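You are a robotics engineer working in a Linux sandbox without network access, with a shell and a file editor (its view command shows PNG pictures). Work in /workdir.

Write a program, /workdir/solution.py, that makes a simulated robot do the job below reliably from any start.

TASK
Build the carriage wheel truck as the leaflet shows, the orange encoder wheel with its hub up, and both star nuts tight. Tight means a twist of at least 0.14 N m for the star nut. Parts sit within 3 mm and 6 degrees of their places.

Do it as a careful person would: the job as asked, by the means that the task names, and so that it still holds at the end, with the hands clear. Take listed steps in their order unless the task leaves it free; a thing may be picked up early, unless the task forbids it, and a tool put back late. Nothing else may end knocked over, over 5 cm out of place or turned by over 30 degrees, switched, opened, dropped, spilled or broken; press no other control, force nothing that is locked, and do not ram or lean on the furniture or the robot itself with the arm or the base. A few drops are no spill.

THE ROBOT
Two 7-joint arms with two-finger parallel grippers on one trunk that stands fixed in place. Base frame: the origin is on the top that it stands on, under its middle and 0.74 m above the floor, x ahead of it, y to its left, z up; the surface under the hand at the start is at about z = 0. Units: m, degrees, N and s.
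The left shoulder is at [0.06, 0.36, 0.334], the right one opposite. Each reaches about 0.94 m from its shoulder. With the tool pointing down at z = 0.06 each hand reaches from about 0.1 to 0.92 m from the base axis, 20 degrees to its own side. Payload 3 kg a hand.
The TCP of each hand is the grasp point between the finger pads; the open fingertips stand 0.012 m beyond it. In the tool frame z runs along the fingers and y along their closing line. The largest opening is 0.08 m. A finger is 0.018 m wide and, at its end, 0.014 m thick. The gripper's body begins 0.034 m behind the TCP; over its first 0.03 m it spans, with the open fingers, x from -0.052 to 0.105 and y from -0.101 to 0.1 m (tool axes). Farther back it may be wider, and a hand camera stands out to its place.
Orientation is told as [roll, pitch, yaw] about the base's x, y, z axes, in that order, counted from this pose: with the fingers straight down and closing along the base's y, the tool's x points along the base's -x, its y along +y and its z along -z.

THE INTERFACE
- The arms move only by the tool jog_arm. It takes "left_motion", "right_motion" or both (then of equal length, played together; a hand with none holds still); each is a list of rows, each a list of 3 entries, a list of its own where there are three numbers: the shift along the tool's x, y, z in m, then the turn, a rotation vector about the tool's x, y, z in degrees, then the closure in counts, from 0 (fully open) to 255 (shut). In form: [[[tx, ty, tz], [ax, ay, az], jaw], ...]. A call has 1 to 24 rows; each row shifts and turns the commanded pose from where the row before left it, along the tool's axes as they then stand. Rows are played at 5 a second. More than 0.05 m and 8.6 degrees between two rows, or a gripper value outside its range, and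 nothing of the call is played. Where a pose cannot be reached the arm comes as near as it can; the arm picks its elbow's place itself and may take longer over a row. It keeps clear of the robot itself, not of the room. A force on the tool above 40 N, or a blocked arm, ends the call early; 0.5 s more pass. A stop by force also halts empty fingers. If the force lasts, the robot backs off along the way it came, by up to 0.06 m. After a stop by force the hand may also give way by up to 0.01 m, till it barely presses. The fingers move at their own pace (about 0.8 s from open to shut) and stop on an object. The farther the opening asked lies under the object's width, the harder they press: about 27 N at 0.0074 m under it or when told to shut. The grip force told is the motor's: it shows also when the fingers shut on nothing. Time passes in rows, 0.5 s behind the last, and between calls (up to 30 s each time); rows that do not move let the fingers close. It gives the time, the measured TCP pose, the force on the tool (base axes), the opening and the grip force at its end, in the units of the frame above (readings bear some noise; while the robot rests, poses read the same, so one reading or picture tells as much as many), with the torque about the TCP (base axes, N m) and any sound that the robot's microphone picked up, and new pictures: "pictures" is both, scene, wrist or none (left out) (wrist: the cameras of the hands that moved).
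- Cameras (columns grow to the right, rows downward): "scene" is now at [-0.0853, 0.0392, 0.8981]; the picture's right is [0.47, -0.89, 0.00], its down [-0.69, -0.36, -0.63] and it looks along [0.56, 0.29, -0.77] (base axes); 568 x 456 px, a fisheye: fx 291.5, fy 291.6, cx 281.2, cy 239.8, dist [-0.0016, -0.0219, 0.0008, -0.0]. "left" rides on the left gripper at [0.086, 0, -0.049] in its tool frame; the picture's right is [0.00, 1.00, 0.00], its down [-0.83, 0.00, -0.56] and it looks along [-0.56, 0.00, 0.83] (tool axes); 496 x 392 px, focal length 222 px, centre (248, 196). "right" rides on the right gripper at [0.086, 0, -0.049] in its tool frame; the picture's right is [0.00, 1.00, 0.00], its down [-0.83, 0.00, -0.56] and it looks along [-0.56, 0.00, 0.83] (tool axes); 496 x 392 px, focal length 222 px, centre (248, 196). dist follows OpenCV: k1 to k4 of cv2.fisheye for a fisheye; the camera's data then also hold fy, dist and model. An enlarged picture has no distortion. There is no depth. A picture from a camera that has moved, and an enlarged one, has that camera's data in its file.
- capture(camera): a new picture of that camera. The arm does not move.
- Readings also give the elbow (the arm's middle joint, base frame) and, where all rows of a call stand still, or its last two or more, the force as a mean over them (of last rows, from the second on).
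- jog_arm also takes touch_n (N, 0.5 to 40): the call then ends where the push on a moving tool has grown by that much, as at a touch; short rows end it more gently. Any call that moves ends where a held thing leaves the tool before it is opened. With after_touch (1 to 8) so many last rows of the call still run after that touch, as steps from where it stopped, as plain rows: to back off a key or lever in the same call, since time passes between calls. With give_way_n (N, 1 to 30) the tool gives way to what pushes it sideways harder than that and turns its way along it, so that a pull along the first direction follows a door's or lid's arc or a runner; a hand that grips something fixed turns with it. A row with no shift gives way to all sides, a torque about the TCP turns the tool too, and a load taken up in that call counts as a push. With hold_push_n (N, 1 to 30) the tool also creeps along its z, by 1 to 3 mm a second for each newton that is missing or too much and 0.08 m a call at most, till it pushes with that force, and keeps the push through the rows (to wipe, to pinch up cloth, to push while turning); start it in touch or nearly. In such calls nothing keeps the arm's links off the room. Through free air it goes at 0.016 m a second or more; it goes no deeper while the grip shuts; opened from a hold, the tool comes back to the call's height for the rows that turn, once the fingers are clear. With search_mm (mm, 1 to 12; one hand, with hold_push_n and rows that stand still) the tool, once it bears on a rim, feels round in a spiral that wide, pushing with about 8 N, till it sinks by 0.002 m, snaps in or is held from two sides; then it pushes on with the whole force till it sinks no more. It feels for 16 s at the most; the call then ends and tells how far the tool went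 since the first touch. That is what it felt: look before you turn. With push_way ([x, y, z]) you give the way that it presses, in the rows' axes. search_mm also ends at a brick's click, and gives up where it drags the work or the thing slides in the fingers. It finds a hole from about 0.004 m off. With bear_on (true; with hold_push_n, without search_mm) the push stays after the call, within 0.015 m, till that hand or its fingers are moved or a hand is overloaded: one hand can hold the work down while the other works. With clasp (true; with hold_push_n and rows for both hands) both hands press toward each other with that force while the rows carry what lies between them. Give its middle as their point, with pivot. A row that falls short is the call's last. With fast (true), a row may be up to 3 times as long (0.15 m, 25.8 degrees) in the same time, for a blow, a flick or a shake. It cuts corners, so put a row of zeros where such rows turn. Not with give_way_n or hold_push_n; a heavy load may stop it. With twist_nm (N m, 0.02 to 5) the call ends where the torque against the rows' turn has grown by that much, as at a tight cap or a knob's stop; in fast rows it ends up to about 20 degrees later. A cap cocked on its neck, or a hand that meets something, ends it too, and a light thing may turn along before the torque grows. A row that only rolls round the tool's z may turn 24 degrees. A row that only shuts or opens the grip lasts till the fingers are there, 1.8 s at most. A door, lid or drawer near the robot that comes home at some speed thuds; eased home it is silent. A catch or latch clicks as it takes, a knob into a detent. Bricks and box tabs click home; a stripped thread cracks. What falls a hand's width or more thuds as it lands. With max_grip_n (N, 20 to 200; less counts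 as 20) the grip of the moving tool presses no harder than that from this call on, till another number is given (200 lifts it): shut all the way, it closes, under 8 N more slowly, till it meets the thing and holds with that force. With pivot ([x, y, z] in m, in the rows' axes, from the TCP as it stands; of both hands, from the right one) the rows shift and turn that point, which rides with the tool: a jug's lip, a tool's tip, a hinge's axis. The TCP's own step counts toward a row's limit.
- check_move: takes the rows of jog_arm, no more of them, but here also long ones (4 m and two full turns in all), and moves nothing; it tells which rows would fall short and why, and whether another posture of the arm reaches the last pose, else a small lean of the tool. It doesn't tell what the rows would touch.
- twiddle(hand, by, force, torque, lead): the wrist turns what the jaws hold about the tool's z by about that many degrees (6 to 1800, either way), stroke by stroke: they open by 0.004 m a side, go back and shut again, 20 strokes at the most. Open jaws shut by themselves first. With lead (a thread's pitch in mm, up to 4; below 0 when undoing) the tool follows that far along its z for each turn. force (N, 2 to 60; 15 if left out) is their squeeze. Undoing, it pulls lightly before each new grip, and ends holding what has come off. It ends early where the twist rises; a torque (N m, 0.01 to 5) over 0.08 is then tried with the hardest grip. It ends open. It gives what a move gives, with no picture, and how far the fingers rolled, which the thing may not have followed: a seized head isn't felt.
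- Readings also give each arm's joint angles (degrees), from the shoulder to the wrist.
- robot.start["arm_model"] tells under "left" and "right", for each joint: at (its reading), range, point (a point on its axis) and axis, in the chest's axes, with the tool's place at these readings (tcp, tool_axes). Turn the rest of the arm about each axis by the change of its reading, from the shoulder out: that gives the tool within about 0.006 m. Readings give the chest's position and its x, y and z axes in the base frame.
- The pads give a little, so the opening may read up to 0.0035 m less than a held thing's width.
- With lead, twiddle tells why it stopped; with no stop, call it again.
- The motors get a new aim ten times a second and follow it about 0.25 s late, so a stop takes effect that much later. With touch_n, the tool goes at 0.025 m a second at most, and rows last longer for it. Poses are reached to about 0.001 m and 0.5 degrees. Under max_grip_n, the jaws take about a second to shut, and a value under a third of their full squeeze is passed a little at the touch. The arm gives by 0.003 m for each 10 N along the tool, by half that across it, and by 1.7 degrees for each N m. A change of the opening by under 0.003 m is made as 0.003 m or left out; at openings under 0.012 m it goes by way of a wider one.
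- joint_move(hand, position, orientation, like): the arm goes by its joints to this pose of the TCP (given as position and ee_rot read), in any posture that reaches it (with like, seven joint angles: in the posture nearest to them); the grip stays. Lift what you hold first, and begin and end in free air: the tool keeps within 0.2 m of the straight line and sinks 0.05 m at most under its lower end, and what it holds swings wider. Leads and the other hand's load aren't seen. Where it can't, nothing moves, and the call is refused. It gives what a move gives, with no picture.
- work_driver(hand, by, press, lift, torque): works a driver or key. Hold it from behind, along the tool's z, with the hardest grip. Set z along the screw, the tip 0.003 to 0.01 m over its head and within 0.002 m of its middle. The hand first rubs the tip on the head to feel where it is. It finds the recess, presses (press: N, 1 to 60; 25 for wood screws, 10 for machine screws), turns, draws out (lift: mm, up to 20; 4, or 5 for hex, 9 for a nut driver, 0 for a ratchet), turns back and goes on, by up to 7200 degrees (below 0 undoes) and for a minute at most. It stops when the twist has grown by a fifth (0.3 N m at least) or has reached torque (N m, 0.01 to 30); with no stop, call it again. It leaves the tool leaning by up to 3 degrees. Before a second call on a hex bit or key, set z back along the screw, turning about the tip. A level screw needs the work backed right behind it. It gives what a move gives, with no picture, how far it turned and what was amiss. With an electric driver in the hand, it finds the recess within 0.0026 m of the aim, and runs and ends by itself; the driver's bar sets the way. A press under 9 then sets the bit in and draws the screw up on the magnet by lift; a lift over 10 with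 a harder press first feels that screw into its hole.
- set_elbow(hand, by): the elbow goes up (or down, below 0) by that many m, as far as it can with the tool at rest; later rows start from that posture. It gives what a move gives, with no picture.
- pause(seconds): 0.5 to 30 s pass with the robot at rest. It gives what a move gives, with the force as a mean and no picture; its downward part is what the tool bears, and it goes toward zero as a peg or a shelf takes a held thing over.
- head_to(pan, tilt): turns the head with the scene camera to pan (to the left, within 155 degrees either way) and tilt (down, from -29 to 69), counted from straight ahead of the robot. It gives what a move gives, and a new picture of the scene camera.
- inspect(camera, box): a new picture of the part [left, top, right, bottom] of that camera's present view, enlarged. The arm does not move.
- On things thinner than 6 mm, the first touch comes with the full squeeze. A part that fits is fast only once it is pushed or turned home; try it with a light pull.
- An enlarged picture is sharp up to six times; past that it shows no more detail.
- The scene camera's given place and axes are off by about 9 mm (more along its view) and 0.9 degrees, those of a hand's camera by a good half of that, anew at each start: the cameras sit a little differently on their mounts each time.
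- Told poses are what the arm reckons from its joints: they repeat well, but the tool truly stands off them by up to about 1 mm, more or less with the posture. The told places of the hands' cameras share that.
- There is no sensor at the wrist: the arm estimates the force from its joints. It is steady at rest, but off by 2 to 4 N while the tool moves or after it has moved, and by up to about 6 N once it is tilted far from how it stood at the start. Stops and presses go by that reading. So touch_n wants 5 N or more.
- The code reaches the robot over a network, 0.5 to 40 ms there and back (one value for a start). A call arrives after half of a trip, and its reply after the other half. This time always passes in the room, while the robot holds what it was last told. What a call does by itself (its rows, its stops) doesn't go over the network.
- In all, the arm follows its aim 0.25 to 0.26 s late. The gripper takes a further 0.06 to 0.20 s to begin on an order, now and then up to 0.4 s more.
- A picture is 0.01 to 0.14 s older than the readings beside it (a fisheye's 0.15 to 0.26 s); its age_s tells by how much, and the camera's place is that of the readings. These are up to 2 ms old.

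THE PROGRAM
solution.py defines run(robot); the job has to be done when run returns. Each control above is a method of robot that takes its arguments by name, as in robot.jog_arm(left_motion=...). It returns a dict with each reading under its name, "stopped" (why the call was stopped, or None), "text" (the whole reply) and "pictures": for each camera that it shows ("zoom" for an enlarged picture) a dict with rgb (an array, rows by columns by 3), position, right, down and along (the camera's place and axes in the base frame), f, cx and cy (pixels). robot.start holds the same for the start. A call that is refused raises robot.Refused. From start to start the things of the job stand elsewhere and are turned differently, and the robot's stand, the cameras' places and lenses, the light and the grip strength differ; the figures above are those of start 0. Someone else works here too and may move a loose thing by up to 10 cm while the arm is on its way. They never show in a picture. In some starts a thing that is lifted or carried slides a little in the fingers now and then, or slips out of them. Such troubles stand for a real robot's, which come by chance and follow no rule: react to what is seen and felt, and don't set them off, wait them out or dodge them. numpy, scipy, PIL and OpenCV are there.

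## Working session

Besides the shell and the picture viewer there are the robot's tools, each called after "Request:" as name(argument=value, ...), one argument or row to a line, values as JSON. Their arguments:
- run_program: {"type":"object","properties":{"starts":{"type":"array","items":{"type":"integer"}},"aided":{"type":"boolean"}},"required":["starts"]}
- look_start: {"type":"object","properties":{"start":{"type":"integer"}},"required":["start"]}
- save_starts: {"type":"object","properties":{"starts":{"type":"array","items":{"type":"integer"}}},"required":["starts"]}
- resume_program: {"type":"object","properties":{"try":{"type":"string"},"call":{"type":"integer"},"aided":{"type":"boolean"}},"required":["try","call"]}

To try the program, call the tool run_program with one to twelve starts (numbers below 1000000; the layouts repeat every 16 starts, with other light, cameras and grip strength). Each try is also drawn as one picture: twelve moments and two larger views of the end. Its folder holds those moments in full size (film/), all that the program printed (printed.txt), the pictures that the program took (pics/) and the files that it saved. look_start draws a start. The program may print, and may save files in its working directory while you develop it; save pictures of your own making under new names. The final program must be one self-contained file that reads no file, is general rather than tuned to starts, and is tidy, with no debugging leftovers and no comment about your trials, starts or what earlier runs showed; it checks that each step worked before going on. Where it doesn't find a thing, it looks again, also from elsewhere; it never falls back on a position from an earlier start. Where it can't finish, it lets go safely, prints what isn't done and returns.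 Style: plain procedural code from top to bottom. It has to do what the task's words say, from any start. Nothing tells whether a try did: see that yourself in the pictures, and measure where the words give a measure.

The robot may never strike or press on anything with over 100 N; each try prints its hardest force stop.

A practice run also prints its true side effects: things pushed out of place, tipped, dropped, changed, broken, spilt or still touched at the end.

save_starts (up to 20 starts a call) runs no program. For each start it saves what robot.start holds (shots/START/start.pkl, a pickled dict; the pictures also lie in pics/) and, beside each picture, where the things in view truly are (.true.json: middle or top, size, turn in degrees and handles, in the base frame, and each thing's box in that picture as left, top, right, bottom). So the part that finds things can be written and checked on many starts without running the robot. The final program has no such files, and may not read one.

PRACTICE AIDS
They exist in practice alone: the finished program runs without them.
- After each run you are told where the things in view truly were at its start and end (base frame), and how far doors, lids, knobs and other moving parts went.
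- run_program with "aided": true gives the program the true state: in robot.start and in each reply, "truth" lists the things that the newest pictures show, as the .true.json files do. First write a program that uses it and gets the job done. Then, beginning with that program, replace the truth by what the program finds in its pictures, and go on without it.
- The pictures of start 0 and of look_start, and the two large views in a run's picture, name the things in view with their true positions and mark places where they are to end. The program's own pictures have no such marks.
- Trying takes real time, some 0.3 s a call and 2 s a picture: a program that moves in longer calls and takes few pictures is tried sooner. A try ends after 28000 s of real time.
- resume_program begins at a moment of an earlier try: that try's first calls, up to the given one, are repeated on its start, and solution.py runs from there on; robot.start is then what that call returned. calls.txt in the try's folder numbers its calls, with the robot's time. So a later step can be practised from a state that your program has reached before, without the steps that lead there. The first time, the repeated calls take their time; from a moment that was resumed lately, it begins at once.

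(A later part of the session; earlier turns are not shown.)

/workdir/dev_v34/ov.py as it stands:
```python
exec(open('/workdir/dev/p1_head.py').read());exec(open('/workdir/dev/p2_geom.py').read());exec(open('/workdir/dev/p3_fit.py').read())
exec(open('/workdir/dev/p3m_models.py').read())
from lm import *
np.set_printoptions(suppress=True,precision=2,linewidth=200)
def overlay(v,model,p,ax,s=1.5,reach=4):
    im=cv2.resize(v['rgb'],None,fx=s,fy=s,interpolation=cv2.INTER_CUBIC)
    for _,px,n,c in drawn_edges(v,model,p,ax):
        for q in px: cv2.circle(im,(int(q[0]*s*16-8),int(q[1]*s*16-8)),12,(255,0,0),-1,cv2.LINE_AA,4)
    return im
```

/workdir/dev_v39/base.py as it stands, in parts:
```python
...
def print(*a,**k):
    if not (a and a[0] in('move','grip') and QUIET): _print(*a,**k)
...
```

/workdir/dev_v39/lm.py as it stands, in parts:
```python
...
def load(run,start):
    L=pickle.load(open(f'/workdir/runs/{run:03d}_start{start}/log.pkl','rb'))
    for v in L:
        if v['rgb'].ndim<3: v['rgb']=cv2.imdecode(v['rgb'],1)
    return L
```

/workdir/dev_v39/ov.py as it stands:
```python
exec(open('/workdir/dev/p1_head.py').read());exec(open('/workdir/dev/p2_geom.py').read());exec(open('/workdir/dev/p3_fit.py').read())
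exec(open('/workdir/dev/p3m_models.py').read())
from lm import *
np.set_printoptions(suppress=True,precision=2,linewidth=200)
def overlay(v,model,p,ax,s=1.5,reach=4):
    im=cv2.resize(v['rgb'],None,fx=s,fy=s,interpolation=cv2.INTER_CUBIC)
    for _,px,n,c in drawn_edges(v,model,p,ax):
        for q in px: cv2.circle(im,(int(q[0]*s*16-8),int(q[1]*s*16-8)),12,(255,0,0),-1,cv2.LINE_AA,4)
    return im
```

```bash
cd /workdir/runs; ls 040_start103 | head; grep -n -E "^ ?(38[5-9]|39[0-4])[ :.]" 040_start103/calls.txt | cut -c1-900; echo; grep -n -E "^ ?(42[2-7])[ :.]" 040_start101/calls.txt | cut -c1-900; cd ../dev; cat d.sh; W=500 ./d.sh 40 103 364 371;  W=500 ./d.sh 40 101 400 405
```

```text
calls.txt
dbg.txt
film
film.png
log.pkl
pics
printed.txt
solution.py
385:385 364.3 s jog_arm
386:386 365.4 s pause
387:387 365.4 s capture
388:388 365.9 s inspect
389:389 367.1 s jog_arm
390:390 368.5 s jog_arm
391:391 369.5 s jog_arm
392:392 369.6 s check_move
393:393 370.7 s jog_arm
394:394 374.1 s jog_arm

422:422 398.4 s inspect
423:423 399.6 s jog_arm
424:424 401.0 s jog_arm
425:425 403.1 s jog_arm
426:426 403.1 s check_move
427:427 404.2 s jog_arm
#!/bin/bash
# d.sh run start [from to]
f=/workdir/runs/$(printf %03d $1)_start$2/dbg.txt
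grep -v "!!  \['stops so far: [0-9]*, the hardest at [0-9]* N'\]" $f | awk -v a=${3:-0} -v b=${4:-1e9} '$1+0>=a && $1+0<=b || $1 !~ /^[0-9]/' | sed 's/  */ /g; s/the force on the tool changed by as much as was asked/TOUCH/; s/stopped in row/row/' | cut -c1-${W:-200}
 364.3 #385 goto left [374.7 -103.8 23.9 y-1.0 l15.0] of 46 checks 41 elbows [[25, 35, 60], [2, -33, 66]]
 365.4 #387 stock 83 nut(405,186)2.6 bar(374,35)2.8
 365.4 #388 part True bar [374.12 36.5 0.53] 73.3 v84 sh 0.99
 369.5 #391 !! ['row 3 (left hand): the force on the tool passed its limit at 47 N (the readings are from after the stop); the commanded pose is now the measured one'] [('[373.5 27.8 14.2 y-15.9 l15.0]', 0.06, [0.1, -1.2, -0.9])]
 370.7 #393 slid to [373.5 27.8 0. ] 74.12588192903013
 370.7 #393 look_about
 370.7 #393 slide_bar ('bar', '') ('bar', 0)
 401.0 #424 !! ['row 4 (right hand): TOUCH'] [('[397.4 10.2 22.1 y13.1 l-0.1]', 0.0602, [-1.2, -1.3, 3.1])]
 403.1 #425 !! ['row 8 (right hand): the force on the tool passed its limit at 40 N (the readings are from after the stop); the commanded pose is now the measured one'] [('[388.1 21.2 22.1 y32.2 l-0.1]', 0.0602, [-0.1, -1.8, 0.5])]
 404.2 #427 slid to [388.1 21.2 0. ] 122.19982546698617
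 404.2 #427 look_about
 404.2 #427 slide_bar ('bar', '') ('bar', 0)
```

```bash
cd /workdir/dev; sed -n 1,78p p8_job.py; cat p5_arm.py
```

```text
# ---------------------------------------------------------------- picking and placing

def grasp_height(kind, lean):
    """The TCP's height over a part's underside, with the fingertips just clear."""
    return KINDS[kind]["shelf"] + 0.002 + 0.012 * np.cos(np.radians(lean)) + 0.009 * abs(np.sin(np.radians(lean)))


def open_width(kind):
    return KINDS[kind]["width"] + 0.012


def seat_cost(hand, seat, lean):
    """How awkward it would be for a hand with this lean to put a part on."""
    place = seat_place(seat)
    yaws = yaws_at(hand, place, 180 if seat["kind"] == "bar" else None, WORLD["plate"][1])
    strains = [strain(hand, pose_of(at(place, max(place[2] + 0.017, 0.047)), yaw, lean)) for yaw in yaws]
    return min(strains + [8])


def slant(axis, yaw):
    """How far a part's axis leans the way that a tool with this yaw would."""
    return np.degrees(np.arctan2(axis @ turn([0, 0, yaw])[:, 0], axis[2]))


def aside(part):
    """A small step away from whatever a round part nearly touches, so that the fingers get past that."""
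    ways = (part["place"] - obstacles(but=part)) * [1, 1, 0]
    way = ways[np.linalg.norm(ways, axis=1) < KINDS[part["kind"]]["half"][1] + 0.013].sum(0)
    return 0.004 * way / max(np.linalg.norm(way), 1e-9) * (part["kind"] != "bar")


def grasp_pose(part, yaw, lean, offset):
    """The pose that takes a part. This lean is counted from the part's axis."""
    place = part["place"] + grasp_height(part["kind"], lean) * part["tilt"][:, 2]
    across = turn([0, 0, yaw])[:, 0]
    return pose_of(place + across * (offset @ across), yaw, lean + slant(part["tilt"][:, 2], yaw))


def grasp_options(hand, part, seat, points, least):
    """Ranked ways to take a part: above it, where it is measured, and round it. The pads lie along its axis."""
    kind, place, offset, ranked = part["kind"], part["place"], aside(part), []
    if kind == "bar":
        yaws = yaws_at(hand, place, 180, part["yaw"])
    else:
        yaws = [yaw for yaw in (*yaws_at(hand, place), *yaws_at(hand, place, 180, bearing(offset)))
                if abs(part["tilt"][:, 2] @ tool_axes(yaw)[:, 1]) < 0.12]
    for lean in (0, 15) if kind == "bar" else (0, 15, 30, 45):
        grasps = [grasp_pose(part, yaw, lean, offset) for yaw in yaws]
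        options = [[raised(backed(grasp, 0.06), TRAVEL_Z + place[2]), backed(grasp, 0.06), grasp]
                   for grasp in grasps if -8 < grasp[4] < 47]
        later = seat_cost(hand, seat, lean)
        ranked += [(cost + later, poses) for cost, poses in rank(hand, options, open_width(kind), points, least)]
    return sorted(ranked, key=first)


def slide_goals(part, seat, points):
    """Nearby spots to which the bar can slide freely, and where a hand fits round it."""
    low, box = points[points[:, 2] < 0.03] * [1, 1, 0], kind_corners("bar", 0, np.eye(3))[None, [0, -1]]
    start = pose_of(at(part["place"], 0), part["yaw"])

    def room(pose):
        return gap((low - pose[:3]) @ turn([0, 0, pose[3]]), box)

    grid = np.arange(-0.24, 0.25, 0.02)
    ways = [pose_of((x, y, 0), spin) for x in grid for y in grid for spin in range(-45, 46, 15)]
    least = min(0.012, room(start) - 0.001)
    for way in sorted(ways, key=lambda way: np.linalg.norm(way[:4] * [1, 1, 0, 0.002])):
        goal = start + way
        grasps = [pose_of(at(goal, 0.014), goal[3] + side) for side in (0, 180)]
        if room(goal) > 0.015 and clearance(grasps, 0.038, points) > 0.015:
            if min(room(pose) for pose in steps(start, [goal], 0.015, 8)) > least:
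                moved = dict(part, place=goal[:3], yaw=goal[3])
                if any(cost < 4 for hand in ARMS for cost, _ in grasp_options(hand, moved, seat, points, 0.022)):
                    yield way




# ---------------------------------------------------------------- moving the arms
# A pose is [x, y, z, yaw, lean]. The yaw is not wrapped, so it also tells how far the wrist is wound.

SIDE = {"left": 1, "right": -1}
TRAVEL_Z = 0.12

# For each hand: its pose and opening, what it holds, how its camera is mounted, and the poses that it shuns.
ARMS = {}

# plate, leaflet: place and yaw. measured_by: the hand that measured the plate last. seats: where the parts belong.
# loose: the parts lying about. lost: the hand that lost a part, and where. dropped: the kinds that may lie overturned.
# head_error: the head camera's offset. leeway: how much nearer than usual a hand may go to the leaflet.
WORLD = {}


class Trouble(Exception):
    """Something did not work and has to be tried anew."""


def pose_of(place, yaw, lean=0.0):
    return np.array([*place, yaw, lean], float)


def raised(pose, z=TRAVEL_Z):
    return pose_of(at(pose, z), *pose[3:])


def backed(pose, distance):
    """The pose that far back along the fingers."""
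    return pose_of(pose[:3] - distance * tool_axes(*pose[3:])[:, 2], *pose[3:])


def heading(hand, place):
    """The direction from an arm's base to a place."""
    return bearing((place[0] - 0.06, place[1] - 0.36 * SIDE[hand]))


def wound(hand, place, yaw):
    """About the angle of the last joint."""
    return SIDE[hand] * (yaw - heading(hand, place))


def note(reply):
    for hand, arm in ARMS.items():
        place = np.array(reply[hand + "_position"])
        axes = Rotation.from_euler("xyz", reply[hand + "_ee_rot"], degrees=True).as_matrix() @ TOOL_DOWN
        rough_yaw = heading(hand, place) + SIDE[hand] * reply[hand + "_joint angles"][6]
        yaw = rough_yaw + wrap(bearing(axes[:, 1]) - 90 - rough_yaw)
        arm.update(place=place, axes=axes, opening=reply[hand + "_width"],
                   pose=pose_of(place, yaw, np.degrees(np.arctan2(axes[2, 0], -axes[2, 2]))))
    return reply


def settle(robot):
    note(robot.pause(seconds=0.5))


def steps(start, goals, shift, angle):
    """Poses on the way through some goals, no farther apart than this."""
    poses = []
    for goal in goals:
        way = goal - start
        count = int(max(1, np.ceil(np.linalg.norm(way[:3]) / shift), np.ceil(np.linalg.norm(way[3:]) / angle)))
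        poses += [start + way * (i + 1) / count for i in range(count)]
        start = goal
    return poses


def rows_through(hand, poses):
    place, axes, rows = ARMS[hand]["place"], ARMS[hand]["axes"], []
    for pose in poses:
        goal = tool_axes(*pose[3:])
        rows.append([((pose[:3] - place) @ axes).tolist(), turn_vector(axes.T @ goal).tolist(), ARMS[hand]["jaw"]])
        place, axes = pose[:3], goal
    return rows


def is_empty(hand):
    """Whether the fingers are shut farther than any part lets them."""
    return ARMS[hand]["opening"] < 0.012


def check_grip(hand):
    if ARMS[hand]["held"] and is_empty(hand):
        raise Trouble(f"the {ARMS[hand]['held']['kind']} has slipped out of the fingers")


def jog(robot, hand, rows, **options):
    """Plays rows. Tells whether they ran to their end."""
    reply = note(robot.jog_arm(**{hand + "_motion": rows}, **options))
    if "left the tool" in reply["text"]:
        settle(robot)
    check_grip(hand)
    return not reply["stopped"] and "stopped in row" not in reply["text"]


def move(robot, hand, *goals):
    """Moves in straight lines through some goals."""
    for goal in goals:
        poses = steps(ARMS[hand]["pose"], [goal], 0.04, 7.5)
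        if not jog(robot, hand, rows_through(hand, poses[:24])):
            raise Trouble("a move was stopped")
        miss = ARMS[hand]["pose"] - poses[:24][-1]
        if np.linalg.norm(miss[:3]) > 0.008 or np.abs(miss[3:]).max() > 3:
            raise Trouble("the arm fell short")
        if len(poses) > 24:
            move(robot, hand, goal)


def why_not(robot, hand, goals):
    """Why the arm could not go through some goals, or None if it can."""
    try:
        rows = rows_through(hand, steps(ARMS[hand]["pose"], goals, 1.0, 45))
        text = robot.check_move(**{hand + "_motion": rows})["text"]
    except robot.Refused as refusal:
        return str(refusal)
    return text if "short" in text else None


def rise(robot, hand, *goals):
    """Moves up through some goals, or a little beside them where the robot's own body is in the way."""
    swerves = [pose_of(size * turn([0, 0, way])[:, 0], 0) for size in (0.005, 0.015) for way in range(0, 360, 60)]
    ways = ([goal + swerve for goal in goals] for swerve in [0] + swerves)
    move(robot, hand, *next((way for way in ways if not why_not(robot, hand, way)), goals))


def shift(robot, hand, way, step=0.004, **options):
    """Shifts the tool without turning it. Tells whether it went all the way."""
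    arm = ARMS[hand]
    count = int(np.clip(np.ceil(np.linalg.norm(way) / step), 1, 24))
    row = [(way @ arm["axes"] / count).tolist(), [0, 0, 0], arm["jaw"]]
    return jog(robot, hand, [row] * count, **options)


def aim(robot, hand, point, target, tolerance):
    """Brings a point of the tool over a target by small corrections."""
    arm = ARMS[hand]
    for _ in range(8):
        miss = target - arm["place"] - arm["axes"] @ point
        if np.hypot(*miss[:2]) < tolerance and abs(miss[2]) < 0.0012:
            break
        shift(robot, hand, 0.65 * miss)
        settle(robot)


def set_jaws(robot, hand, opening, **options):
    ARMS[hand]["jaw"] = int(round(255 * (1 - min(opening, 0.08) / 0.08)))
    jog(robot, hand, [[[0, 0, 0], [0, 0, 0], ARMS[hand]["jaw"]]], **options)


def grip(robot, hand, kind, force):
    """Shuts the fingers on a part."""
    set_jaws(robot, hand, 0.0, max_grip_n=force)
    settle(robot)
    return fits_fingers(hand, kind)


def fits_fingers(hand, kind):
    """Whether the fingers stand as far apart as a part is wide."""
    return abs(ARMS[hand]["opening"] + 0.001 - KINDS[kind]["width"]) < 0.004


def hub(hand, z, yaw=None, lean=0.0):
    """A pose in the open middle of the table."""
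    place = (0.36, 0.12 * SIDE[hand], z)
    return pose_of(place, heading(hand, place) if yaw is None else yaw, lean)


def park_pose(hand):
    return pose_of((0.33, 0.7 * SIDE[hand], 0.42), 45 * SIDE[hand])


def park(robot, hand):
    """Takes an arm to its side of the table, out of the head camera's view."""
    if not ARMS[hand]["parked"]:
        way = find_way(robot, hand, [hub(hand, 0.3)])
        move(robot, hand, *(way or [raised(ARMS[hand]["pose"], 0.3), hub(hand, 0.3)]), park_pose(hand))
        ARMS[hand]["parked"] = True


def use(robot, hand):
    """Makes this the working arm."""
    for other in ARMS:
        if other != hand:
            park(robot, other)
    if ARMS[hand]["parked"]:
        ARMS[hand]["parked"] = False
        move(robot, hand, hub(hand, 0.3))
    if not ARMS[hand]["calibrated"]:
        calibrate(robot, hand)


# ---------------------------------------------------------------- the hand cameras

CAMERA_PLACE = np.array([0.086, 0.0, -0.049])
CAMERA_AXES = turn([0, -34.25, 0]) @ turn([0, 0, 90])


def hand_view(robot, hand, points=None, margin=8):
    """A picture from a hand camera, enlarged round some points if any are given."""
    arm = ARMS[hand]
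    camera = dict(place=arm["place"] + arm["axes"] @ arm["mount"][0], axes=arm["axes"] @ arm["mount"][1])
    if points is None:
        picture = robot.capture(camera=hand)["pictures"][hand]
    else:
        pixels, size = project({**arm["lens"], **camera}, points), np.array(arm["lens"]["rgb"].shape[1::-1])
        low, high = (pixels.min(0) - margin).clip(0, size), (pixels.max(0) + margin).clip(0, size)
        half = size / 2 * np.clip(((high - low) / size).max(), 1 / 6, 1)
        middle = np.clip((low + high) / 2, half, size - half)
        box = [int(round(edge)) for edge in (*(middle - half), *(middle + half))]
        picture = robot.inspect(camera=hand, box=box)["pictures"]["zoom"]
    return dict({key: picture[key] for key in ("rgb", "f", "cx", "cy")}, **camera,
                tool=(arm["place"], arm["axes"], arm["opening"]))


def calibrate(robot, hand):
    """Finds how the camera truly sits on the hand, from where it sees the finger pads."""
    arm = ARMS[hand]
    set_jaws(robot, hand, 0.08)

    def sight(sides, margin):
        pads = np.vstack([box_corners(0.0095, 0.006, -0.007, 0.012) + [0, side * (arm["opening"] / 2 + 0.005), 0]
                          for side in sides])
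        view = hand_view(robot, hand, pads @ arm["axes"].T + arm["place"], margin)
        del view["tool"]
        return dict(view, place=CAMERA_PLACE, axes=CAMERA_AXES), pad_model(arm["opening"])

    for attempt in range(4):
        settle(robot)
        arm["mount"], spread = (CAMERA_PLACE, CAMERA_AXES), [0.005] * 3 + [0.6] * 3
        both = sight((-1, 1), 45)
        depths = [(-CAMERA_PLACE * k, np.eye(3)) for k in np.arange(-0.22, 0.23, 0.02)]
        place, axes, _ = fit_pose([both], *slide_onto_edges(*both, depths, 60), spread, (8, 5, 3))
        arm["mount"] = axes.T @ (CAMERA_PLACE - place), axes.T @ CAMERA_AXES
        place, axes, share = fit_pose([sight((-1,), 6), sight((1,), 6)], place, np.eye(3), spread, (15, 8, 4, 3))
        arm["mount"] = axes.T @ (CAMERA_PLACE - place), axes.T @ CAMERA_AXES
        if share > 0.9 - 0.1 * attempt:
            arm["calibrated"] = True
            return
        move(robot, hand, hub(hand, 0.3, heading(hand, arm["place"]) - SIDE[hand] * (45 + 45 * attempt), 15))
    raise Trouble("the finger pads were not seen")
```

```bash
cd /workdir/dev; cat p6_plan.py; sed -n 154,420p p8_job.py
```

```text
# ---------------------------------------------------------------- keeping clear of things

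def pillar(xy, radius, top):
    """Points on the top and the side of an upright cylinder."""
    rings = [(r, top) for r in np.arange(radius, 0, -0.008)] + [(radius, z) for z in np.arange(top, 0, -0.012)[1:]]
    return np.vstack([arc_edge(r, z, "", count=max(6, int(r / 0.0012)), centre=xy)[0] for r, z in rings])


def sheet(place, axes, half_x, half_y, spacing=0.009):
    x, y = np.meshgrid(*[np.linspace(-half, half, int(2 * half / spacing) + 2) for half in (half_x, half_y)])
    return place + np.stack([x.ravel(), y.ravel()], 1) @ axes[:, :2].T


def part_points(kind, place, axes):
    shape = KINDS[kind]
    if kind == "bar":
        return sheet(place + shape["height"] * axes[:, 2], axes, *shape["half"])
    return pillar((0, 0), shape["half"][0], shape["height"]) @ axes.T + place


def seat_place(seat):
    """Where the underside of a part belongs."""
    place, yaw = WORLD["plate"]
    return place + turn([0, 0, yaw]) @ [seat["stud"] * STUD_OFFSET, 0, seat["z"]]


def support(place):
    """The height of the top on which a loose part would lie at a place."""
    if WORLD["plate"] is None:
        return 0.0
    x, y, _ = np.abs((place - WORLD["plate"][0]) @ turn([0, 0, WORLD["plate"][1]]))
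    tops = [PLATE_TOP if x < 0.12 and y < 0.04 else 0.0]
    for seat in WORLD["seats"]:
        on_wheel = seat["kind"] == "wheel" and apart(place, seat_place(seat)) < 0.026
        on_bar = seat["kind"] == "bar" and x < 0.098 and y < 0.013
        if seat["filled"] and (on_wheel or on_bar):
            tops.append(seat["z"] + KINDS[seat["kind"]]["height"])
    return max(tops)


def wanted(kind):
    return sum(seat["kind"] == kind and not seat["filled"] for seat in WORLD["seats"])


def likely_parts(kind):
    """The loose parts of a kind, no more of them than are still wanted."""
    parts = [part for part in WORLD["loose"] if part["kind"] == kind]
    return sorted(parts, key=lambda part: -part["score"])[:wanted(kind)]


def obstacles(but=None):
    """Points on everything that stands on the table. With a part: all but that part and what it lies on."""
    points = [pillar((0, 0), 0.05, 0.06), sheet(np.array([0.015, 0, 0.1]), np.eye(3), 0.05, 0.025)]
    points += [part_points(part["kind"], part["place"], part_axes(part)) for part in WORLD["loose"] if part is not but
               and (part["score"] > 1.5 or any(part is likely for likely in likely_parts(part["kind"])))]
    if WORLD["leaflet"] is not None:
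        edge, axes = WORLD["leaflet"][0], turn([0, 0, WORLD["leaflet"][1]])
        for slope in (-1, 1):
            middle = edge + axes @ [0.092 + 0.052 * slope + WORLD["leeway"], 0, 0.135]
            points.append(sheet(middle, axes @ turn([0, 70 * slope, 0]), 0.145, 0.22, 0.014))
    if WORLD["plate"] is not None:
        axes = turn([0, 0, WORLD["plate"][1]])
        points.append(sheet(WORLD["plate"][0] + PLATE_TOP * UP, axes, 0.12, 0.04))
        for stud, top in ((-1, STUD_TOP), (0, PIN_TOP), (1, STUD_TOP)):
            points.append(pillar(seat_place(dict(stud=stud, z=0)), 0.004, top))
        points += [part_points(seat["kind"], seat_place(seat), axes) for seat in WORLD["seats"] if seat["filled"]]
    points = np.vstack(points)
    return points[(points - but["place"]) @ but["tilt"][:, 2] > 0.002] if but else points


def hand_boxes(opening):
    """Low and high corners, in the tool frame, of boxes round the fingers, body, camera and wrist."""
    y = opening / 2
    return np.array([[[-0.010, y, -0.008], [0.010, y + 0.013, 0.012]],
                     [[-0.010, -y - 0.013, -0.008], [0.010, -y, 0.012]],
                     [[-0.012, y, -0.036], [0.012, y + 0.026, -0.008]],
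                     [[-0.012, -y - 0.026, -0.036], [0.012, -y, -0.008]],
                     [[-0.028, -0.105, -0.17], [0.028, 0.105, -0.034]],
                     [[-0.055, -0.022, -0.10], [0.108, 0.022, -0.044]],
                     [[-0.055, -0.055, -0.30], [0.055, 0.055, -0.10]]])


def gap(points, boxes):
    outside = np.maximum(0, np.maximum(boxes[:, None, 0] - points, points - boxes[:, None, 1]))
    return np.sqrt((outside ** 2).sum(-1).min(initial=1.0))


def clearance(poses, opening, points, held=None):
    """The least distance from the hand, and from what it holds, to the points."""
    boxes, least = hand_boxes(opening), 1.0
    for pose in poses:
        near = (points[np.hypot(*(points[:, :2] - pose[:2]).T) < 0.25] - pose[:3]) @ tool_axes(*pose[3:])
        least = min(least, gap(near, boxes))
        if held:
            corners = kind_corners(held["kind"], 0, np.eye(3))
            least = min(least, gap((near - held["place"]) @ held["axes"], corners[None, [0, -1]]))
    return least


def alike(poses, pose):
    return (np.abs(poses - pose) < [0.05, 0.05, 1, 25, 8]).all(-1)


def shun(hand, pose):
    """Notes that a pose did not work, so that others are preferred from now on."""
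    ARMS[hand]["shunned"] = np.vstack([ARMS[hand]["shunned"], pose])


def strain(hand, pose):
    """How awkward a pose is for an arm: 0 is easy, infinity is out of reach."""
    fingers = tool_axes(*pose[3:])[:, 2]
    flange = pose[:3] - 0.21 * fingers
    reach = flange - [0.06, 0.36 * SIDE[hand], 0.333]
    wrist = np.hypot(reach @ fingers, np.linalg.norm(np.cross(reach, fingers)) - 0.088)
    angle, other_arm = wound(hand, pose, pose[3]), apart(flange, (0.06, -0.36 * SIDE[hand]))
    if not (0.16 < wrist < 0.68 and -200 < angle < 110 and other_arm > 0.14):
        return np.inf
    crowding = 40 * max(0, 0.215 - wrist) + 15 * max(0, 0.3 - other_arm)
    setbacks = alike(ARMS[hand]["shunned"], pose).sum()
    return crowding + wrist + ((angle + 25) / 130) ** 2 + abs(pose[4]) / 20 + 1.5 * setbacks


def find_way(robot, hand, goals):
    """A clear way to the first goal from which the arm can go on through the others, or None."""
    arm, goal = ARMS[hand], goals[0]
    start, points = arm["pose"], obstacles()

    def middle(pose):
        return hub(hand, max(TRAVEL_Z, goal[2]), pose[3] - heading(hand, pose) + hub(hand, 0)[3], pose[4])

    for way in ([goal], [middle(goal), goal], [middle(start), middle(goal), goal]):
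        if clearance(steps(start, way, 0.02, 10), arm["opening"], points, arm["held"]) > 0.005:
            reason = why_not(robot, hand, way + goals[1:])
            if not reason:
                return way
            if "no clear posture" in reason:
                break
    return None


def first(entry):
    return entry[0]


def rank(hand, options, opening, points, least=0.002):
    """Cost and poses of the options whose poses are clear of the points, the best first."""
    ranked = []
    for poses in options:
        cost = max(strain(hand, pose) for pose in poses)
        if cost < np.inf:
            room = clearance(steps(poses[0], poses, 0.025, 15), opening, points)
            if room > least:
                ranked.append((cost + 2 * max(0, 1 - room / 0.025) ** 2 + 4 * max(0, 1 - room / 0.01), poses))
    return sorted(ranked, key=first)


def go_to_best(robot, hand, ranked):
    """Goes to the first pose of the best option that the arm can follow. Returns that option, or None."""
    ranked = list(ranked)
    for _ in range(min(len(ranked), 50)):
        _, poses = ranked.pop(0)
        way = find_way(robot, hand, poses)
        if way:
            move(robot, hand, *way)
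            return poses
        shun(hand, poses[-1])
        ranked = sorted(((cost + 1.5 * alike(other[-1], poses[-1]), other) for cost, other in ranked), key=first)
    return None


def send_best_hand(robot, rankings, opening):
    """Takes the hand with the best option to its first pose. Returns that hand and option, or twice None."""
    for hand in sorted((hand for hand in rankings if rankings[hand]),
                       key=lambda hand: min(map(first, rankings[hand])) + 0.3 * ARMS[hand]["parked"]):
        use(robot, hand)
        set_jaws(robot, hand, opening)
        poses = go_to_best(robot, hand, sorted(rankings[hand], key=first))
        if poses:
            return hand, poses
    return None, None


def yaws_at(hand, place, period=None, phase=0.0):
    """The yaws that the wrist allows at a place: every 15 degrees, or those that repeat a phase."""
    middle = heading(hand, place) - 45 * SIDE[hand]
    if period is None:
        return middle + np.arange(-150, 151, 15)
    nearest = middle + wrap(phase - middle, period)
    return [yaw for yaw in nearest + period * np.arange(-1, 2) if abs(yaw - middle) < 156]
        ARMS[hand]["held"] = dict(kind=part["kind"], place=axes @ UP * -(radius + 0.003), axes=axes)
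        rise(robot, hand, raised(poses[2]))
        look_down(robot, hand, put_down(robot, hand))


def study(robot, part):
    """Finds how a part lies that may have fallen. One that is overturned is set upright, and a false one forgotten."""
    hand = min(ARMS, key=lambda hand: 0.2 * ARMS[hand]["parked"] - SIDE[hand] * part["place"][1])
    use(robot, hand)
    part["studied"] = True
    if not go_above(robot, hand, part["place"], [(0.15, 0), (0.15, 15), (0.22, 30), (0.3, 30)]):
        return
    view = hand_view(robot, hand, kind_corners(part["kind"], part["place"], part_axes(part)), 20)
    share, place, axes, perched = max(upright_fits(view, part), key=first)
    rival, middle, axis = max(overturned_fits(view, part), key=first, default=(0, None, None))
    if max(share, rival) < 0.35:
        forget(part)
    elif rival > share:
        part["place"] = at(middle, part["place"][2])
        if axis[2] > -0.3 and part["kind"] != "encoder":
            topple(robot, part, axis)
        else:
            turn_over(robot, part, middle[2] - part["place"][2], axis)
    elif share > 0.55:
        move_part(part, place, axes)
        part["perched"] = perched


def find_kind(robot, kind):
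    """The loose parts of a kind, which are looked for if none is known, and studied if one has been dropped."""
    def known():
        for _ in range(10):
            doubtful = [part for part in likely_parts(kind) if kind in WORLD["dropped"] and not part["studied"]]
            if doubtful:
                study(robot, doubtful[0])
        return likely_parts(kind)

    if not known():
        survey(robot)
    look_about(robot, known)
    return known()


def go_over_part(robot, seat):
    """Takes a hand over a part for this seat. Returns the hand, the part and the poses that take it.

    A part that has fallen onto the plate goes first, before anything covers it. Where no part
    is in reach, the hand may go a little nearer to the leaflet the next time.
    """
    kind = seat["kind"]
    for _ in range(3):
        choices = []
        for part in find_kind(robot, kind):
            least = 0.012 if kind == "bar" and part["place"][2] < 0.003 else 0.002
            for hand in ARMS:
                ranked = grasp_options(hand, part, seat, obstacles(but=part), least)
                if ranked:
                    cost = ranked[0][0] + 0.3 * ARMS[hand]["parked"] - 20 * (part["place"][2] > 0.005)
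                    choices.append((cost, hand, part, ranked))
        for _, hand, part, ranked in sorted(choices, key=first):
            use(robot, hand)
            set_jaws(robot, hand, open_width(kind))
            if WORLD["measured_by"] != hand:
                see_plate(robot, hand)
            poses = go_to_best(robot, hand, ranked)
            if poses:
                return hand, part, poses
        if kind != "bar" or not likely_parts(kind) or not slide_bar(robot, likely_parts(kind)[0], seat):
            break
    WORLD["loose"] = [part for part in WORLD["loose"] if part["kind"] != kind]
    WORLD["leeway"] = min(WORLD["leeway"] + 0.005, 0.015)
    raise Trouble(f"no {kind} was found in reach")


def find_grasp(robot, seat):
    """Measures a part from above. Returns the hand, the part, and the yaw and the lean with which to take it."""
    kind = seat["kind"]
    for _ in range(4):
        hand, part, (_, _, planned) = go_over_part(robot, seat)
        yaw, lean = planned[3], planned[4] - slant(part["tilt"][:, 2], planned[3])
        settle(robot)
        if not see_again(robot, hand, part):
            shun(hand, planned)
            continue
        if kind == "bar":
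            yaw += wrap(part["yaw"] - yaw, 180)
        grasp = grasp_pose(part, yaw, lean, aside(part))
        if np.linalg.norm(grasp[:3] - planned[:3]) < 0.025:
            if rank(hand, [[backed(grasp, 0.06), grasp]], open_width(kind), obstacles(but=part)):
                return hand, part, yaw, lean
    WORLD["dropped"].add(kind)
    raise Trouble(f"no {kind} lay upright where it had been seen")


def pick(robot, seat):
    """Picks up a part for this seat. Returns the hand that holds it."""
    hand, part, yaw, lean = find_grasp(robot, seat)
    arm, kind, offset = ARMS[hand], seat["kind"], aside(part)
    grasp = grasp_pose(part, yaw, lean, offset)
    move(robot, hand, backed(grasp, 0.06), backed(grasp, 0.035))
    settle(robot)
    if not see_part(robot, hand, part, 0.003):
        raise Trouble(f"the {kind} is no longer there")
    grasp[:3] = grasp_pose(part, yaw, lean, offset)[:3]
    aim(robot, hand, np.zeros(3), backed(grasp, 0.035)[:3], 0.0006)
    shift(robot, hand, grasp[:3] - arm["place"], touch_n=9)
    if arm["place"][2] > grasp[2] + 0.003:
        raise Trouble(f"the fingers did not get round the {kind}")
    gripped = grip(robot, hand, kind, 200)
    forget(part)
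    upright = tool_axes(arm["pose"][3], arm["pose"][4] - slant(part["tilt"][:, 2], yaw))
    arm["held"] = dict(kind=kind, place=(part["place"] - arm["place"]) @ arm["axes"] * [1, 0, 1], share=0.6,
                       axes=upright.T @ turn([0, 0, part["yaw"] if kind == "nut" else arm["pose"][3]]))
    if not gripped:
        raise Trouble(f"the {kind} is not gripped as it should be")
    see_held(robot, hand)
    near_post = kind == "bar" and apart(grasp, (0, 0)) < 0.2
    away = pose_of(part["place"] / np.linalg.norm(part["place"]) * 0.025 * near_post, 0)
    rise(robot, hand, backed(grasp, 0.03) + away, raised(backed(grasp, 0.06), TRAVEL_Z + part["place"][2]) + away)
    return hand


def holding_pose(held, place, yaw):
    """The pose that holds the part upright with its underside at a place."""
    lean = upright_lean(held)
    return pose_of(place - tool_axes(yaw, lean) @ held["place"], yaw, lean)


def seat_options(hand, seat):
    """Ranked ways to put the held part on: above the stud, and as far down as the hand's body lets it go."""
    held, place = ARMS[hand]["held"], seat_place(seat)
    skew = bearing(tool_axes(0, upright_lean(held)) @ held["axes"][:, 0])
    options = []
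    for yaw in yaws_at(hand, place, 180 if seat["kind"] == "bar" else None, WORLD["plate"][1] - skew):
        down = holding_pose(held, place + 0.003 * UP, yaw)
        options.append([raised(down), raised(down, max(down[2], STUD_TOP - 0.029))])
    return rank(hand, options, ARMS[hand]["opening"] + 0.006, obstacles())


def underside(hand):
    arm = ARMS[hand]
    return arm["place"] + arm["axes"] @ arm["held"]["place"]


def hover(robot, hand, place, yaw):
    """Holds the part upright and still at a place, however it has come to sit in the fingers."""
    held = ARMS[hand]["held"]
    for attempt in range(4):
        before = held["place"], upright_lean(held)
        settle(robot)
        if not see_held(robot, hand):
            break
        if attempt and np.linalg.norm(held["place"] - before[0]) < 0.002 and abs(upright_lean(held) - before[1]) < 2:
            return
        if held["kind"] == "bar":
            yaw += wrap(WORLD["plate"][1] - bearing(tool_axes(yaw, upright_lean(held)) @ held["axes"][:, 0]), 180)
        move(robot, hand, holding_pose(held, place, yaw))
    raise Trouble(f"the {held['kind']} has slid too far in the fingers")


def lower(robot, hand, z, step=0.004):
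    """Lowers the tool to a height, with light pushes for as long as they get it farther."""
    arm, before = ARMS[hand], np.inf
    while z + 0.001 < arm["place"][2] < before - 0.0007:
        before = arm["place"][2]
        shift(robot, hand, (z - before) * UP, step, touch_n=10)


def goes_on(robot, hand, tip, bottom):
    """Lowers the held part from just over a stud's tip: a nut onto the thread, others on down to a height.

    Tells whether it has gone on. One that meets the tip stops short or tips in the fingers.
    """
    arm, held = ARMS[hand], ARMS[hand]["held"]
    lean, start, is_nut = upright_lean(held), arm["place"][2], held["kind"] == "nut"
    lower(robot, hand, start - 0.010, 0.002)
    settle(robot)
    if not see_held(robot, hand) or underside(hand)[2] > tip[2] - 0.004:
        return False
    if abs(upright_lean(held) - lean) > (3 if is_nut else 9):
        return False
    if not is_nut:
        lower(robot, hand, bottom)
    return is_nut or arm["place"][2] < start - 0.016


def thread_on(robot, hand, seat, wary):
    """Brings the held part down over its stud. Where it meets the tip, it tries beside that spot.

    wary: first make sure that the plate has not been moved.
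    """
    arm, held = ARMS[hand], ARMS[hand]["held"]
    poses = go_to_best(robot, hand, seat_options(hand, seat))
    if not poses:
        raise Trouble("the stud is out of reach with this grip")
    tip = seat_place(dict(seat, z=PIN_TOP if seat["kind"] == "encoder" else STUD_TOP))
    for offset in ((0, 0), (-1, 0), (1, 0), (-0.5, 1), (0.5, -1), (0.5, 1), (-0.5, -1), (-2, 0), (2, 0)):
        hover(robot, hand, tip + 0.008 * UP, poses[0][3])
        if wary and not plate_stays(robot, hand):
            return False
        if seat["kind"] == "bar":
            level_bar(robot, hand)
        aim(robot, hand, held["place"], tip + turn([0, 0, poses[0][3]]) @ (0.0014 * at(offset, 2)), 0.0003)
        clear = arm["place"][2] + 0.005
        if goes_on(robot, hand, tip, poses[1][2]):
            return True
        shift(robot, hand, (clear - arm["place"][2]) * UP)
    return False


def level_bar(robot, hand):
    """Turns the held bar level and along the plate by small corrections."""
    arm = ARMS[hand]
    for _ in range(5):
        along = arm["axes"] @ arm["held"]["axes"][:, 0]
        miss = wrap(WORLD["plate"][1] - bearing(along), 180) * UP + np.degrees(along[2]) * np.cross(UP, along)
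        if abs(miss[2]) < 0.2 and np.hypot(*miss[:2]) < 0.6:
            break
        jog(robot, hand, [[[0, 0, 0], (0.7 * np.clip(miss, -4, 4) @ arm["axes"]).tolist(), arm["jaw"]]])
        settle(robot)


def let_go(robot, hand):
    """Opens the fingers a little and rises."""
    arm = ARMS[hand]
    arm["held"] = None
    set_jaws(robot, hand, arm["opening"] + 0.0095)
    rise(robot, hand, raised(arm["pose"]))


def put_on(robot, hand, seat):
    """Puts the held part on its stud."""
    for attempt in range(3):
        before = seat_place(seat)
        if attempt:
            see_plate(robot, hand)
        if thread_on(robot, hand, seat, attempt == 0 or apart(before, seat_place(seat)) > 0.004):
            let_go(robot, hand)
            seat["filled"] = True
            return
        rise(robot, hand, raised(ARMS[hand]["pose"]))
    raise Trouble(f"the {seat['kind']} does not go on")


def put_down(robot, hand):
    """Stands the held part on a free spot of the table. Returns that spot."""
    arm, held, points = ARMS[hand], ARMS[hand]["held"], obstacles()
    size = KINDS[held["kind"]]["half"][0]
    spots = [np.array([x, y, 0]) for x in np.arange(0.15, 0.5, 0.03) for y in np.arange(-0.3, 0.31, 0.03)]
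    spots.sort(key=lambda spot: apart(spot, (0.33, 0.05 * SIDE[hand])) * 0.25
               - min(0.08, np.hypot(*(points[:, :2] - spot[:2]).T).min() - size))
    for spot in spots[:12]:
        options = [holding_pose(held, spot, yaw) for yaw in yaws_at(hand, spot)]
        options = [[raised(pose), pose] for pose in options if clearance([pose], 0.08, points, held) > 0.008]
        poses = go_to_best(robot, hand, rank(hand, options, arm["opening"] + 0.012, points))
        if poses:
            move(robot, hand, raised(poses[1], poses[1][2] + 0.02))
            shift(robot, hand, -0.026 * UP, touch_n=7)
            WORLD["loose"].append(new_part(held["kind"], spot, bearing(arm["axes"] @ held["axes"][:, 0]), 2.0))
            let_go(robot, hand)
            return spot
    raise Trouble("there is no free spot")


def recover(robot):
    """After trouble: nothing in the fingers, and the hands above everything."""
    settle(robot)
```

```bash
cd /workdir/runs; ls 040_start103/pics | sed -n 80,95p; ls 040_start101/pics | sed -n 82,92p; cat ../dev/t_v.py; python3 - <<'E'
import pickle
for r,a,b in (("040_start103",384,394),("040_start101",421,436)):
    L=pickle.load(open(f"/workdir/runs/{r}/log.pkl","rb"))
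    print(type(L),len(L))
    if isinstance(L,dict): print(L.keys())
    else: print(L[0].keys() if isinstance(L[0],dict) else type(L[0]))
E
```

```text
156_zoom.png
157_left.json
157_left.png
165_zoom.json
165_zoom.png
174_zoom.json
174_zoom.png
175_zoom.json
175_zoom.png
183_zoom.json
183_zoom.png
184_zoom.json
184_zoom.png
185_zoom.json
185_zoom.png
191_zoom.json
166_zoom.png
171_zoom.json
171_zoom.png
180_zoom.json
180_zoom.png
183_zoom.json
183_zoom.png
184_left.json
184_left.png
205_zoom.json
205_zoom.png
exec(open('ov.py').read())
import sys
ims=[];C={}
for a in sys.argv[1:]:
    r,s,i=map(int,a.split(':'))
    if (r,s) not in C: C[r,s]=load(r,s)
    ims.append(C[r,s][i]['rgb'])
grid(ims,4,400)
<class 'list'> 168
dict_keys(['rgb', 'f', 'cx', 'cy', 'place', 'axes', 'tool', 'tag', 'h', 't', 'mount', 'held', 'plate', 'fits'])
<class 'list'> 157
dict_keys(['rgb', 'f', 'cx', 'cy', 'place', 'axes', 'tool', 'tag', 'h', 't', 'mount', 'held', 'plate', 'fits'])
```

```bash
cd /workdir/dev; export OMP_NUM_THREADS=1; python3 t_v.py 40:103:83 40:103:84 40:103:85 40:103:87 40:101:83 40:101:84 40:101:85 40:101:87; sed -n 420,640p p8_job.py
```

```text
    settle(robot)
    WORLD["measured_by"] = None
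    for hand, arm in ARMS.items():
        if not arm["parked"]:
            held = arm["held"]
            if held and (is_empty(hand) or underside(hand)[2] < support(underside(hand)) + 0.004):
                WORLD["lost"], arm["held"] = (hand, arm["place"]), None
                WORLD["dropped"].add(held["kind"])
                set_jaws(robot, hand, max(open_width(held["kind"]), arm["opening"] + 0.012))
            if arm["place"][2] < TRAVEL_Z - 0.005:
                rise(robot, hand, raised(backed(arm["pose"], 0.06 * (arm["place"][2] < 0.04))))
            if arm["held"]:
                put_down(robot, hand)


def find_lost(robot, seat):
    """Looks for a part that has left the fingers: on its stud, round about, and over the whole table."""
    (hand, spot), kind = WORLD["lost"], seat["kind"]
    WORLD["lost"] = None
    use(robot, hand)
    if apart(spot, seat_place(seat)) < 0.03 and see_seat(robot, hand, seat) is not None:
        seat["filled"] = True
        return
    for _ in range(2):
        look_down(robot, hand, spot)
        if len(likely_parts(kind)) == wanted(kind):
            return
    survey(robot)


def seat_height(robot, hand, seat):
    """How far above its seat a part is. One that two looks do not show on its stud counts as lost."""
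    for _ in range(2):
        height = see_seat(robot, hand, seat)
        if height is not None:
            return height
        shun(hand, ARMS[hand]["pose"])
    seat["filled"], WORLD["lost"] = False, (hand, seat_place(seat))
    WORLD["dropped"].add(seat["kind"])
    raise Trouble(f"the {seat['kind']} is not on its stud")


# ---------------------------------------------------------------- the nuts
# The wrist's torque reading is too rough to tell 0.14 N m, so the grip sets the twist: at NUT_GRIP the
# pads slip over the star's points at over twice that. A nut that no longer follows the fingers is tight.

NUT_GRIP = 26


def turning_options(hand, seat):
    """Ranked ways to turn a nut: above it, and round it at the start and the end of a stroke.

    A stroke is an odd number of half points, so a picture tells whether the star has followed it.
    """
    place, points, ranked = seat_place(seat), obstacles(), []
    for lean in (0, 15, 30):
        starts = [pose_of(place + grasp_height("nut", lean) * UP, yaw, lean) for yaw in yaws_at(hand, place)]
        for stroke in (2.5 * STAR, 1.5 * STAR, 0.5 * STAR):
            options = [[raised(start), start, start - pose_of((0, 0, 0), stroke)] for start in starts]
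            ranked += [(cost + 150 / stroke, poses) for cost, poses in rank(hand, options, open_width("nut"), points)]
    return sorted(ranked, key=first)


def go_over_nut(robot, seat):
    """Takes a hand over a nut. Returns the hand, the nut's height over its seat, and the poses that turn it."""
    costs = {hand: min([cost for cost, _ in turning_options(hand, seat)] + [99]) for hand in ARMS}
    for hand in sorted(ARMS, key=lambda hand: costs[hand] + 0.3 * ARMS[hand]["parked"]):
        use(robot, hand)
        set_jaws(robot, hand, open_width("nut"))
        height = seat_height(robot, hand, seat)
        poses = go_to_best(robot, hand, turning_options(hand, seat))
        if poses:
            return hand, height, poses
    raise Trouble("the nut is out of reach")


def turn_nut(robot, hand, stroke):
    """One clockwise stroke, which follows the thread down."""
    arm = ARMS[hand]
    if not grip(robot, hand, "nut", NUT_GRIP):
        set_jaws(robot, hand, open_width("nut"))
        raise Trouble("the nut is not between the fingers")
    count = int(np.ceil(stroke / 8.5))
    step = -UP @ arm["axes"] * stroke / count
    turned = jog(robot, hand, [[(step / 360 * PITCH).tolist(), step.tolist(), arm["jaw"]]] * count)
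    set_jaws(robot, hand, open_width("nut"))
    if not turned:
        raise Trouble("a stroke was stopped")


def tighten(robot, seat):
    """Runs a nut down its stud until it is tight. Returns the hand that did it."""
    hand, height, (_, start, end) = go_over_nut(robot, seat)
    stroke = start[3] - end[3]
    move(robot, hand, raised(start, start[2] + height + 0.02))
    settle(robot)
    aim(robot, hand, np.zeros(3), start[:3] + (height + 0.018) * UP, 0.0004)
    if not shift(robot, hand, -0.018 * UP, touch_n=9):
        raise Trouble("the fingers did not get round the nut")
    yaw = None
    for _ in range(int((height / PITCH + 3) * 360 / stroke)):
        settle(robot)
        aim(robot, hand, np.zeros(3), start[:3] + height * UP, 0.001)
        nut = new_part("nut", seat_place(seat) + height * UP, 0.0, 1.0)
        if not see_part(robot, hand, nut, 0.003):
            raise Trouble("the nut is not seen in the middle of the fingers")
        if yaw is not None and abs(wrap(nut["yaw"] - yaw, STAR)) < 6:
            rise(robot, hand, raised(ARMS[hand]["pose"]))
            return hand
        turn_nut(robot, hand, stroke)
        yaw, height = nut["yaw"], max(0.0, height - stroke / 360 * PITCH)
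        move(robot, hand, raised(start, start[2] + height))
    raise Trouble("the nut does not get tight")


# ---------------------------------------------------------------- the job

def set_up(robot):
    """What is known at the outset: the arms, and the seats in the leaflet's order."""
    for hand in SIDE:
        ARMS[hand] = dict(jaw=0, held=None, parked=False, calibrated=False, shunned=np.zeros((0, 5)),
                          mount=(CAMERA_PLACE, CAMERA_AXES), lens=robot.start["pictures"][hand])
    layers = [("spacer", 0.014), ("wheel", 0.024), ("spacer", 0.042)]
    seats = [(kind, stud, z) for kind, z in layers for stud in (-1, 1)]
    seats += [("encoder", 0, 0.026), ("bar", 0, 0.052), ("nut", -1, 0.062), ("nut", 1, 0.062)]
    WORLD.update(plate=None, measured_by=None, leaflet=None, leeway=0.0, head_error=np.zeros(3),
                 loose=[], lost=None, dropped=set(),
                 seats=[dict(kind=kind, stud=stud, z=z, filled=False, done=False) for kind, stud, z in seats])
    note(robot.start)


def clear_view(robot):
    """Takes the arms from where they start to their sides of the table."""
    for hand in sorted(ARMS, key=lambda hand: -SIDE[hand] * ARMS[hand]["place"][1]):
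        high = raised(ARMS[hand]["pose"], 0.4)
        move(robot, hand, high, pose_of((min(high[0], 0.5), *high[1:3]), *high[3:]), park_pose(hand))
        ARMS[hand]["parked"] = True


def find_things(robot):
    """Finds the plate and the parts, and corrects the head camera's findings by the plate."""
    WORLD["plate"] = None
    survey(robot)
    by_head = WORLD["plate"]
    look_about(robot, lambda: WORLD["plate"])
    if WORLD["plate"] is None:
        raise Trouble("the plate was not found")
    hand = "left" if WORLD["plate"][0][1] > 0 else "right"
    use(robot, hand)
    see_plate(robot, hand)
    if by_head and apart(WORLD["plate"][0], by_head[0]) < 0.04:
        error = WORLD["head_error"] = at(WORLD["plate"][0] - by_head[0], 0.0)
        WORLD["leaflet"] = WORLD["leaflet"] and (WORLD["leaflet"][0] + error, WORLD["leaflet"][1])
        for part in WORLD["loose"]:
            part["place"] = part["place"] + error


def fill(robot, seat):
    """Puts one part in its place, and makes sure that it is down."""
    if WORLD["lost"]:
        find_lost(robot, seat)
    if not seat["filled"]:
        put_on(robot, pick(robot, seat), seat)
    hand = tighten(robot, seat) if seat["kind"] == "nut" else min(ARMS, key=lambda hand: ARMS[hand]["parked"])
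    if seat_height(robot, hand, seat) > (0.002 if seat["kind"] == "nut" else 0.005):
        raise Trouble(f"the {seat['kind']} is not down")
    seat["done"], WORLD["leeway"] = True, 0.0


def withdraw(robot):
    """Leaves the hands empty and clear of the work."""
    recover(robot)
    for hand in ARMS:
        park(robot, hand)


def release(robot):
    """The last resort: lowers what a hand holds until it touches, and lets go of it there."""
    for hand, arm in ARMS.items():
        if arm["held"]:
            kind, arm["held"] = arm["held"]["kind"], None
            lower(robot, hand, 0.015)
            set_jaws(robot, hand, open_width(kind))
            shift(robot, hand, 0.09 * UP)


def persist(robot, step, *arguments):
    """Does a step, clearing up and trying anew after trouble of any kind. Tells whether it was done."""
    for attempt in range(16):
        try:
            if attempt:
                recover(robot)
            step(robot, *arguments)
            return True
        except Exception as trouble:
            print(f"Trouble: {trouble}.")
            for hand, arm in ARMS.items():
                shun(hand, arm["pose"])
    return False


def run(robot):
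    set_up(robot)
    if persist(robot, clear_view) and persist(robot, find_things):
        for seat in WORLD["seats"]:
            if not persist(robot, fill, seat):
                break
    if not persist(robot, withdraw):
        persist(robot, release)
    missing = [seat["kind"] for seat in WORLD["seats"] if not seat["done"]]
    print("Not done: " + ", ".join(missing) + "." if missing else "The truck is built and both star nuts are tight.")
```

View /workdir/pics/m.png

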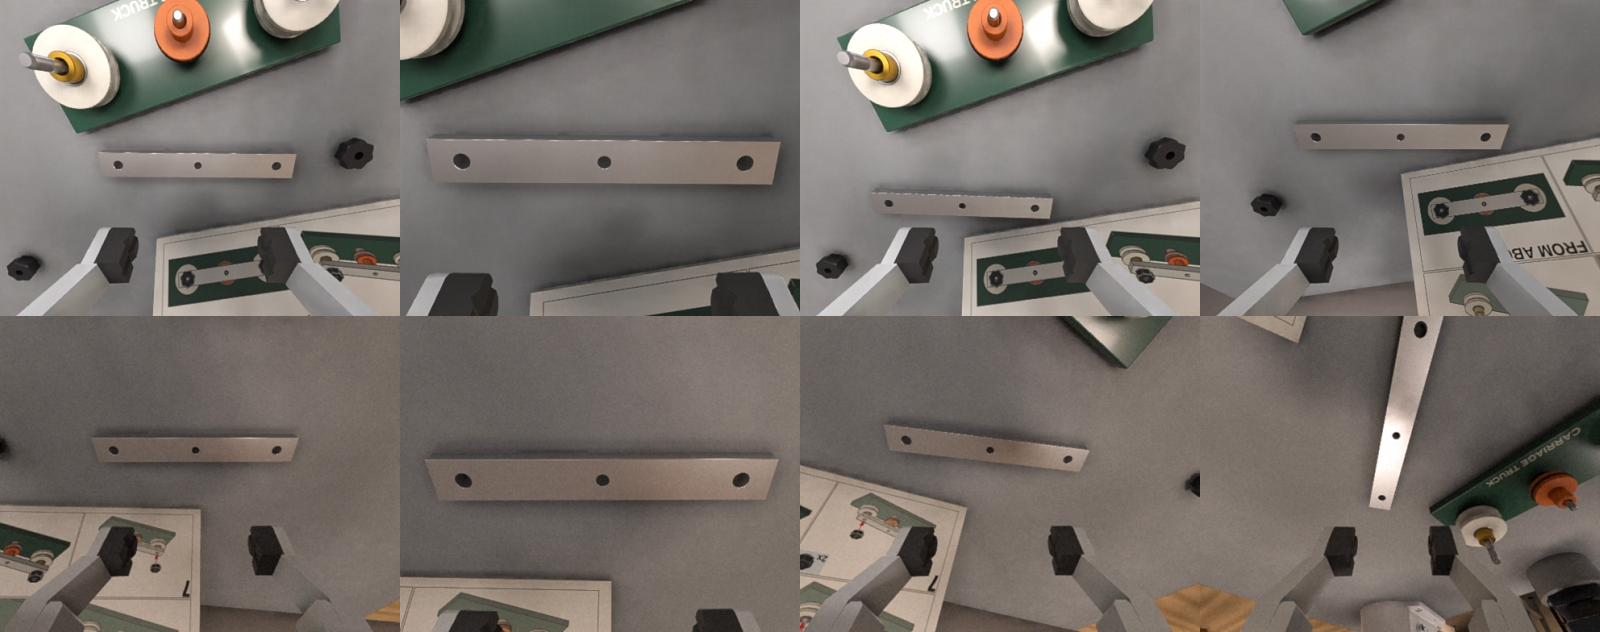

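```bash
cd /workdir; cat > solution.py <<'E'
import numpy as np
def run(robot):
    h="right"
    def show(tag,r):
        print(tag, r["time_s"], np.round(np.array(r[h+"_position"])*1000,1), r[h+"_ee_rot"], r[h+"_force"], r[h+"_moment"], r["stopped"], r[h+"_elbow"], r[h+"_joint angles"])
    def bar(r):
        for t in r.get("truth",[]) or []:
            if "bar" in str(t.get("name","")): print("   ",t)
    show("start",robot.start)
    jaw=int(round(255*(1-0.06/0.08)))
    show("pause",robot.pause(seconds=0.5))
    for i in range(4):
        show("press",robot.jog_arm(right_motion=[[[0,0,0.001],[0,0,0],jaw]]+[[[0,0,0],[0,0,0],jaw]]*3))
    from scipy.spatial.transform import Rotation as R
    D=np.diag([-1.,1,-1])
    r=robot.pause(seconds=0.5)
    axes=R.from_euler("xyz",r[h+"_ee_rot"],degrees=True).as_matrix()@D
    way=np.array([-0.0195,0.0194,0])/10
    for i in range(5):
        rows=[]
        for k in range(2):
            rows.append([(way@axes).tolist(),(np.array([0,0,3.])@axes).tolist(),jaw])
            axes=R.from_euler("z",3,degrees=True).as_matrix()@axes
        r=robot.jog_arm(right_motion=rows)
        show("slide",r)
    r=robot.jog_arm(right_motion=[[[0,0,-0.03],[0,0,0],jaw]]*3,pictures="both")
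    show("up",r); bar(r)
    print(r["text"][:1500])
E
```

```text
(no output)
```

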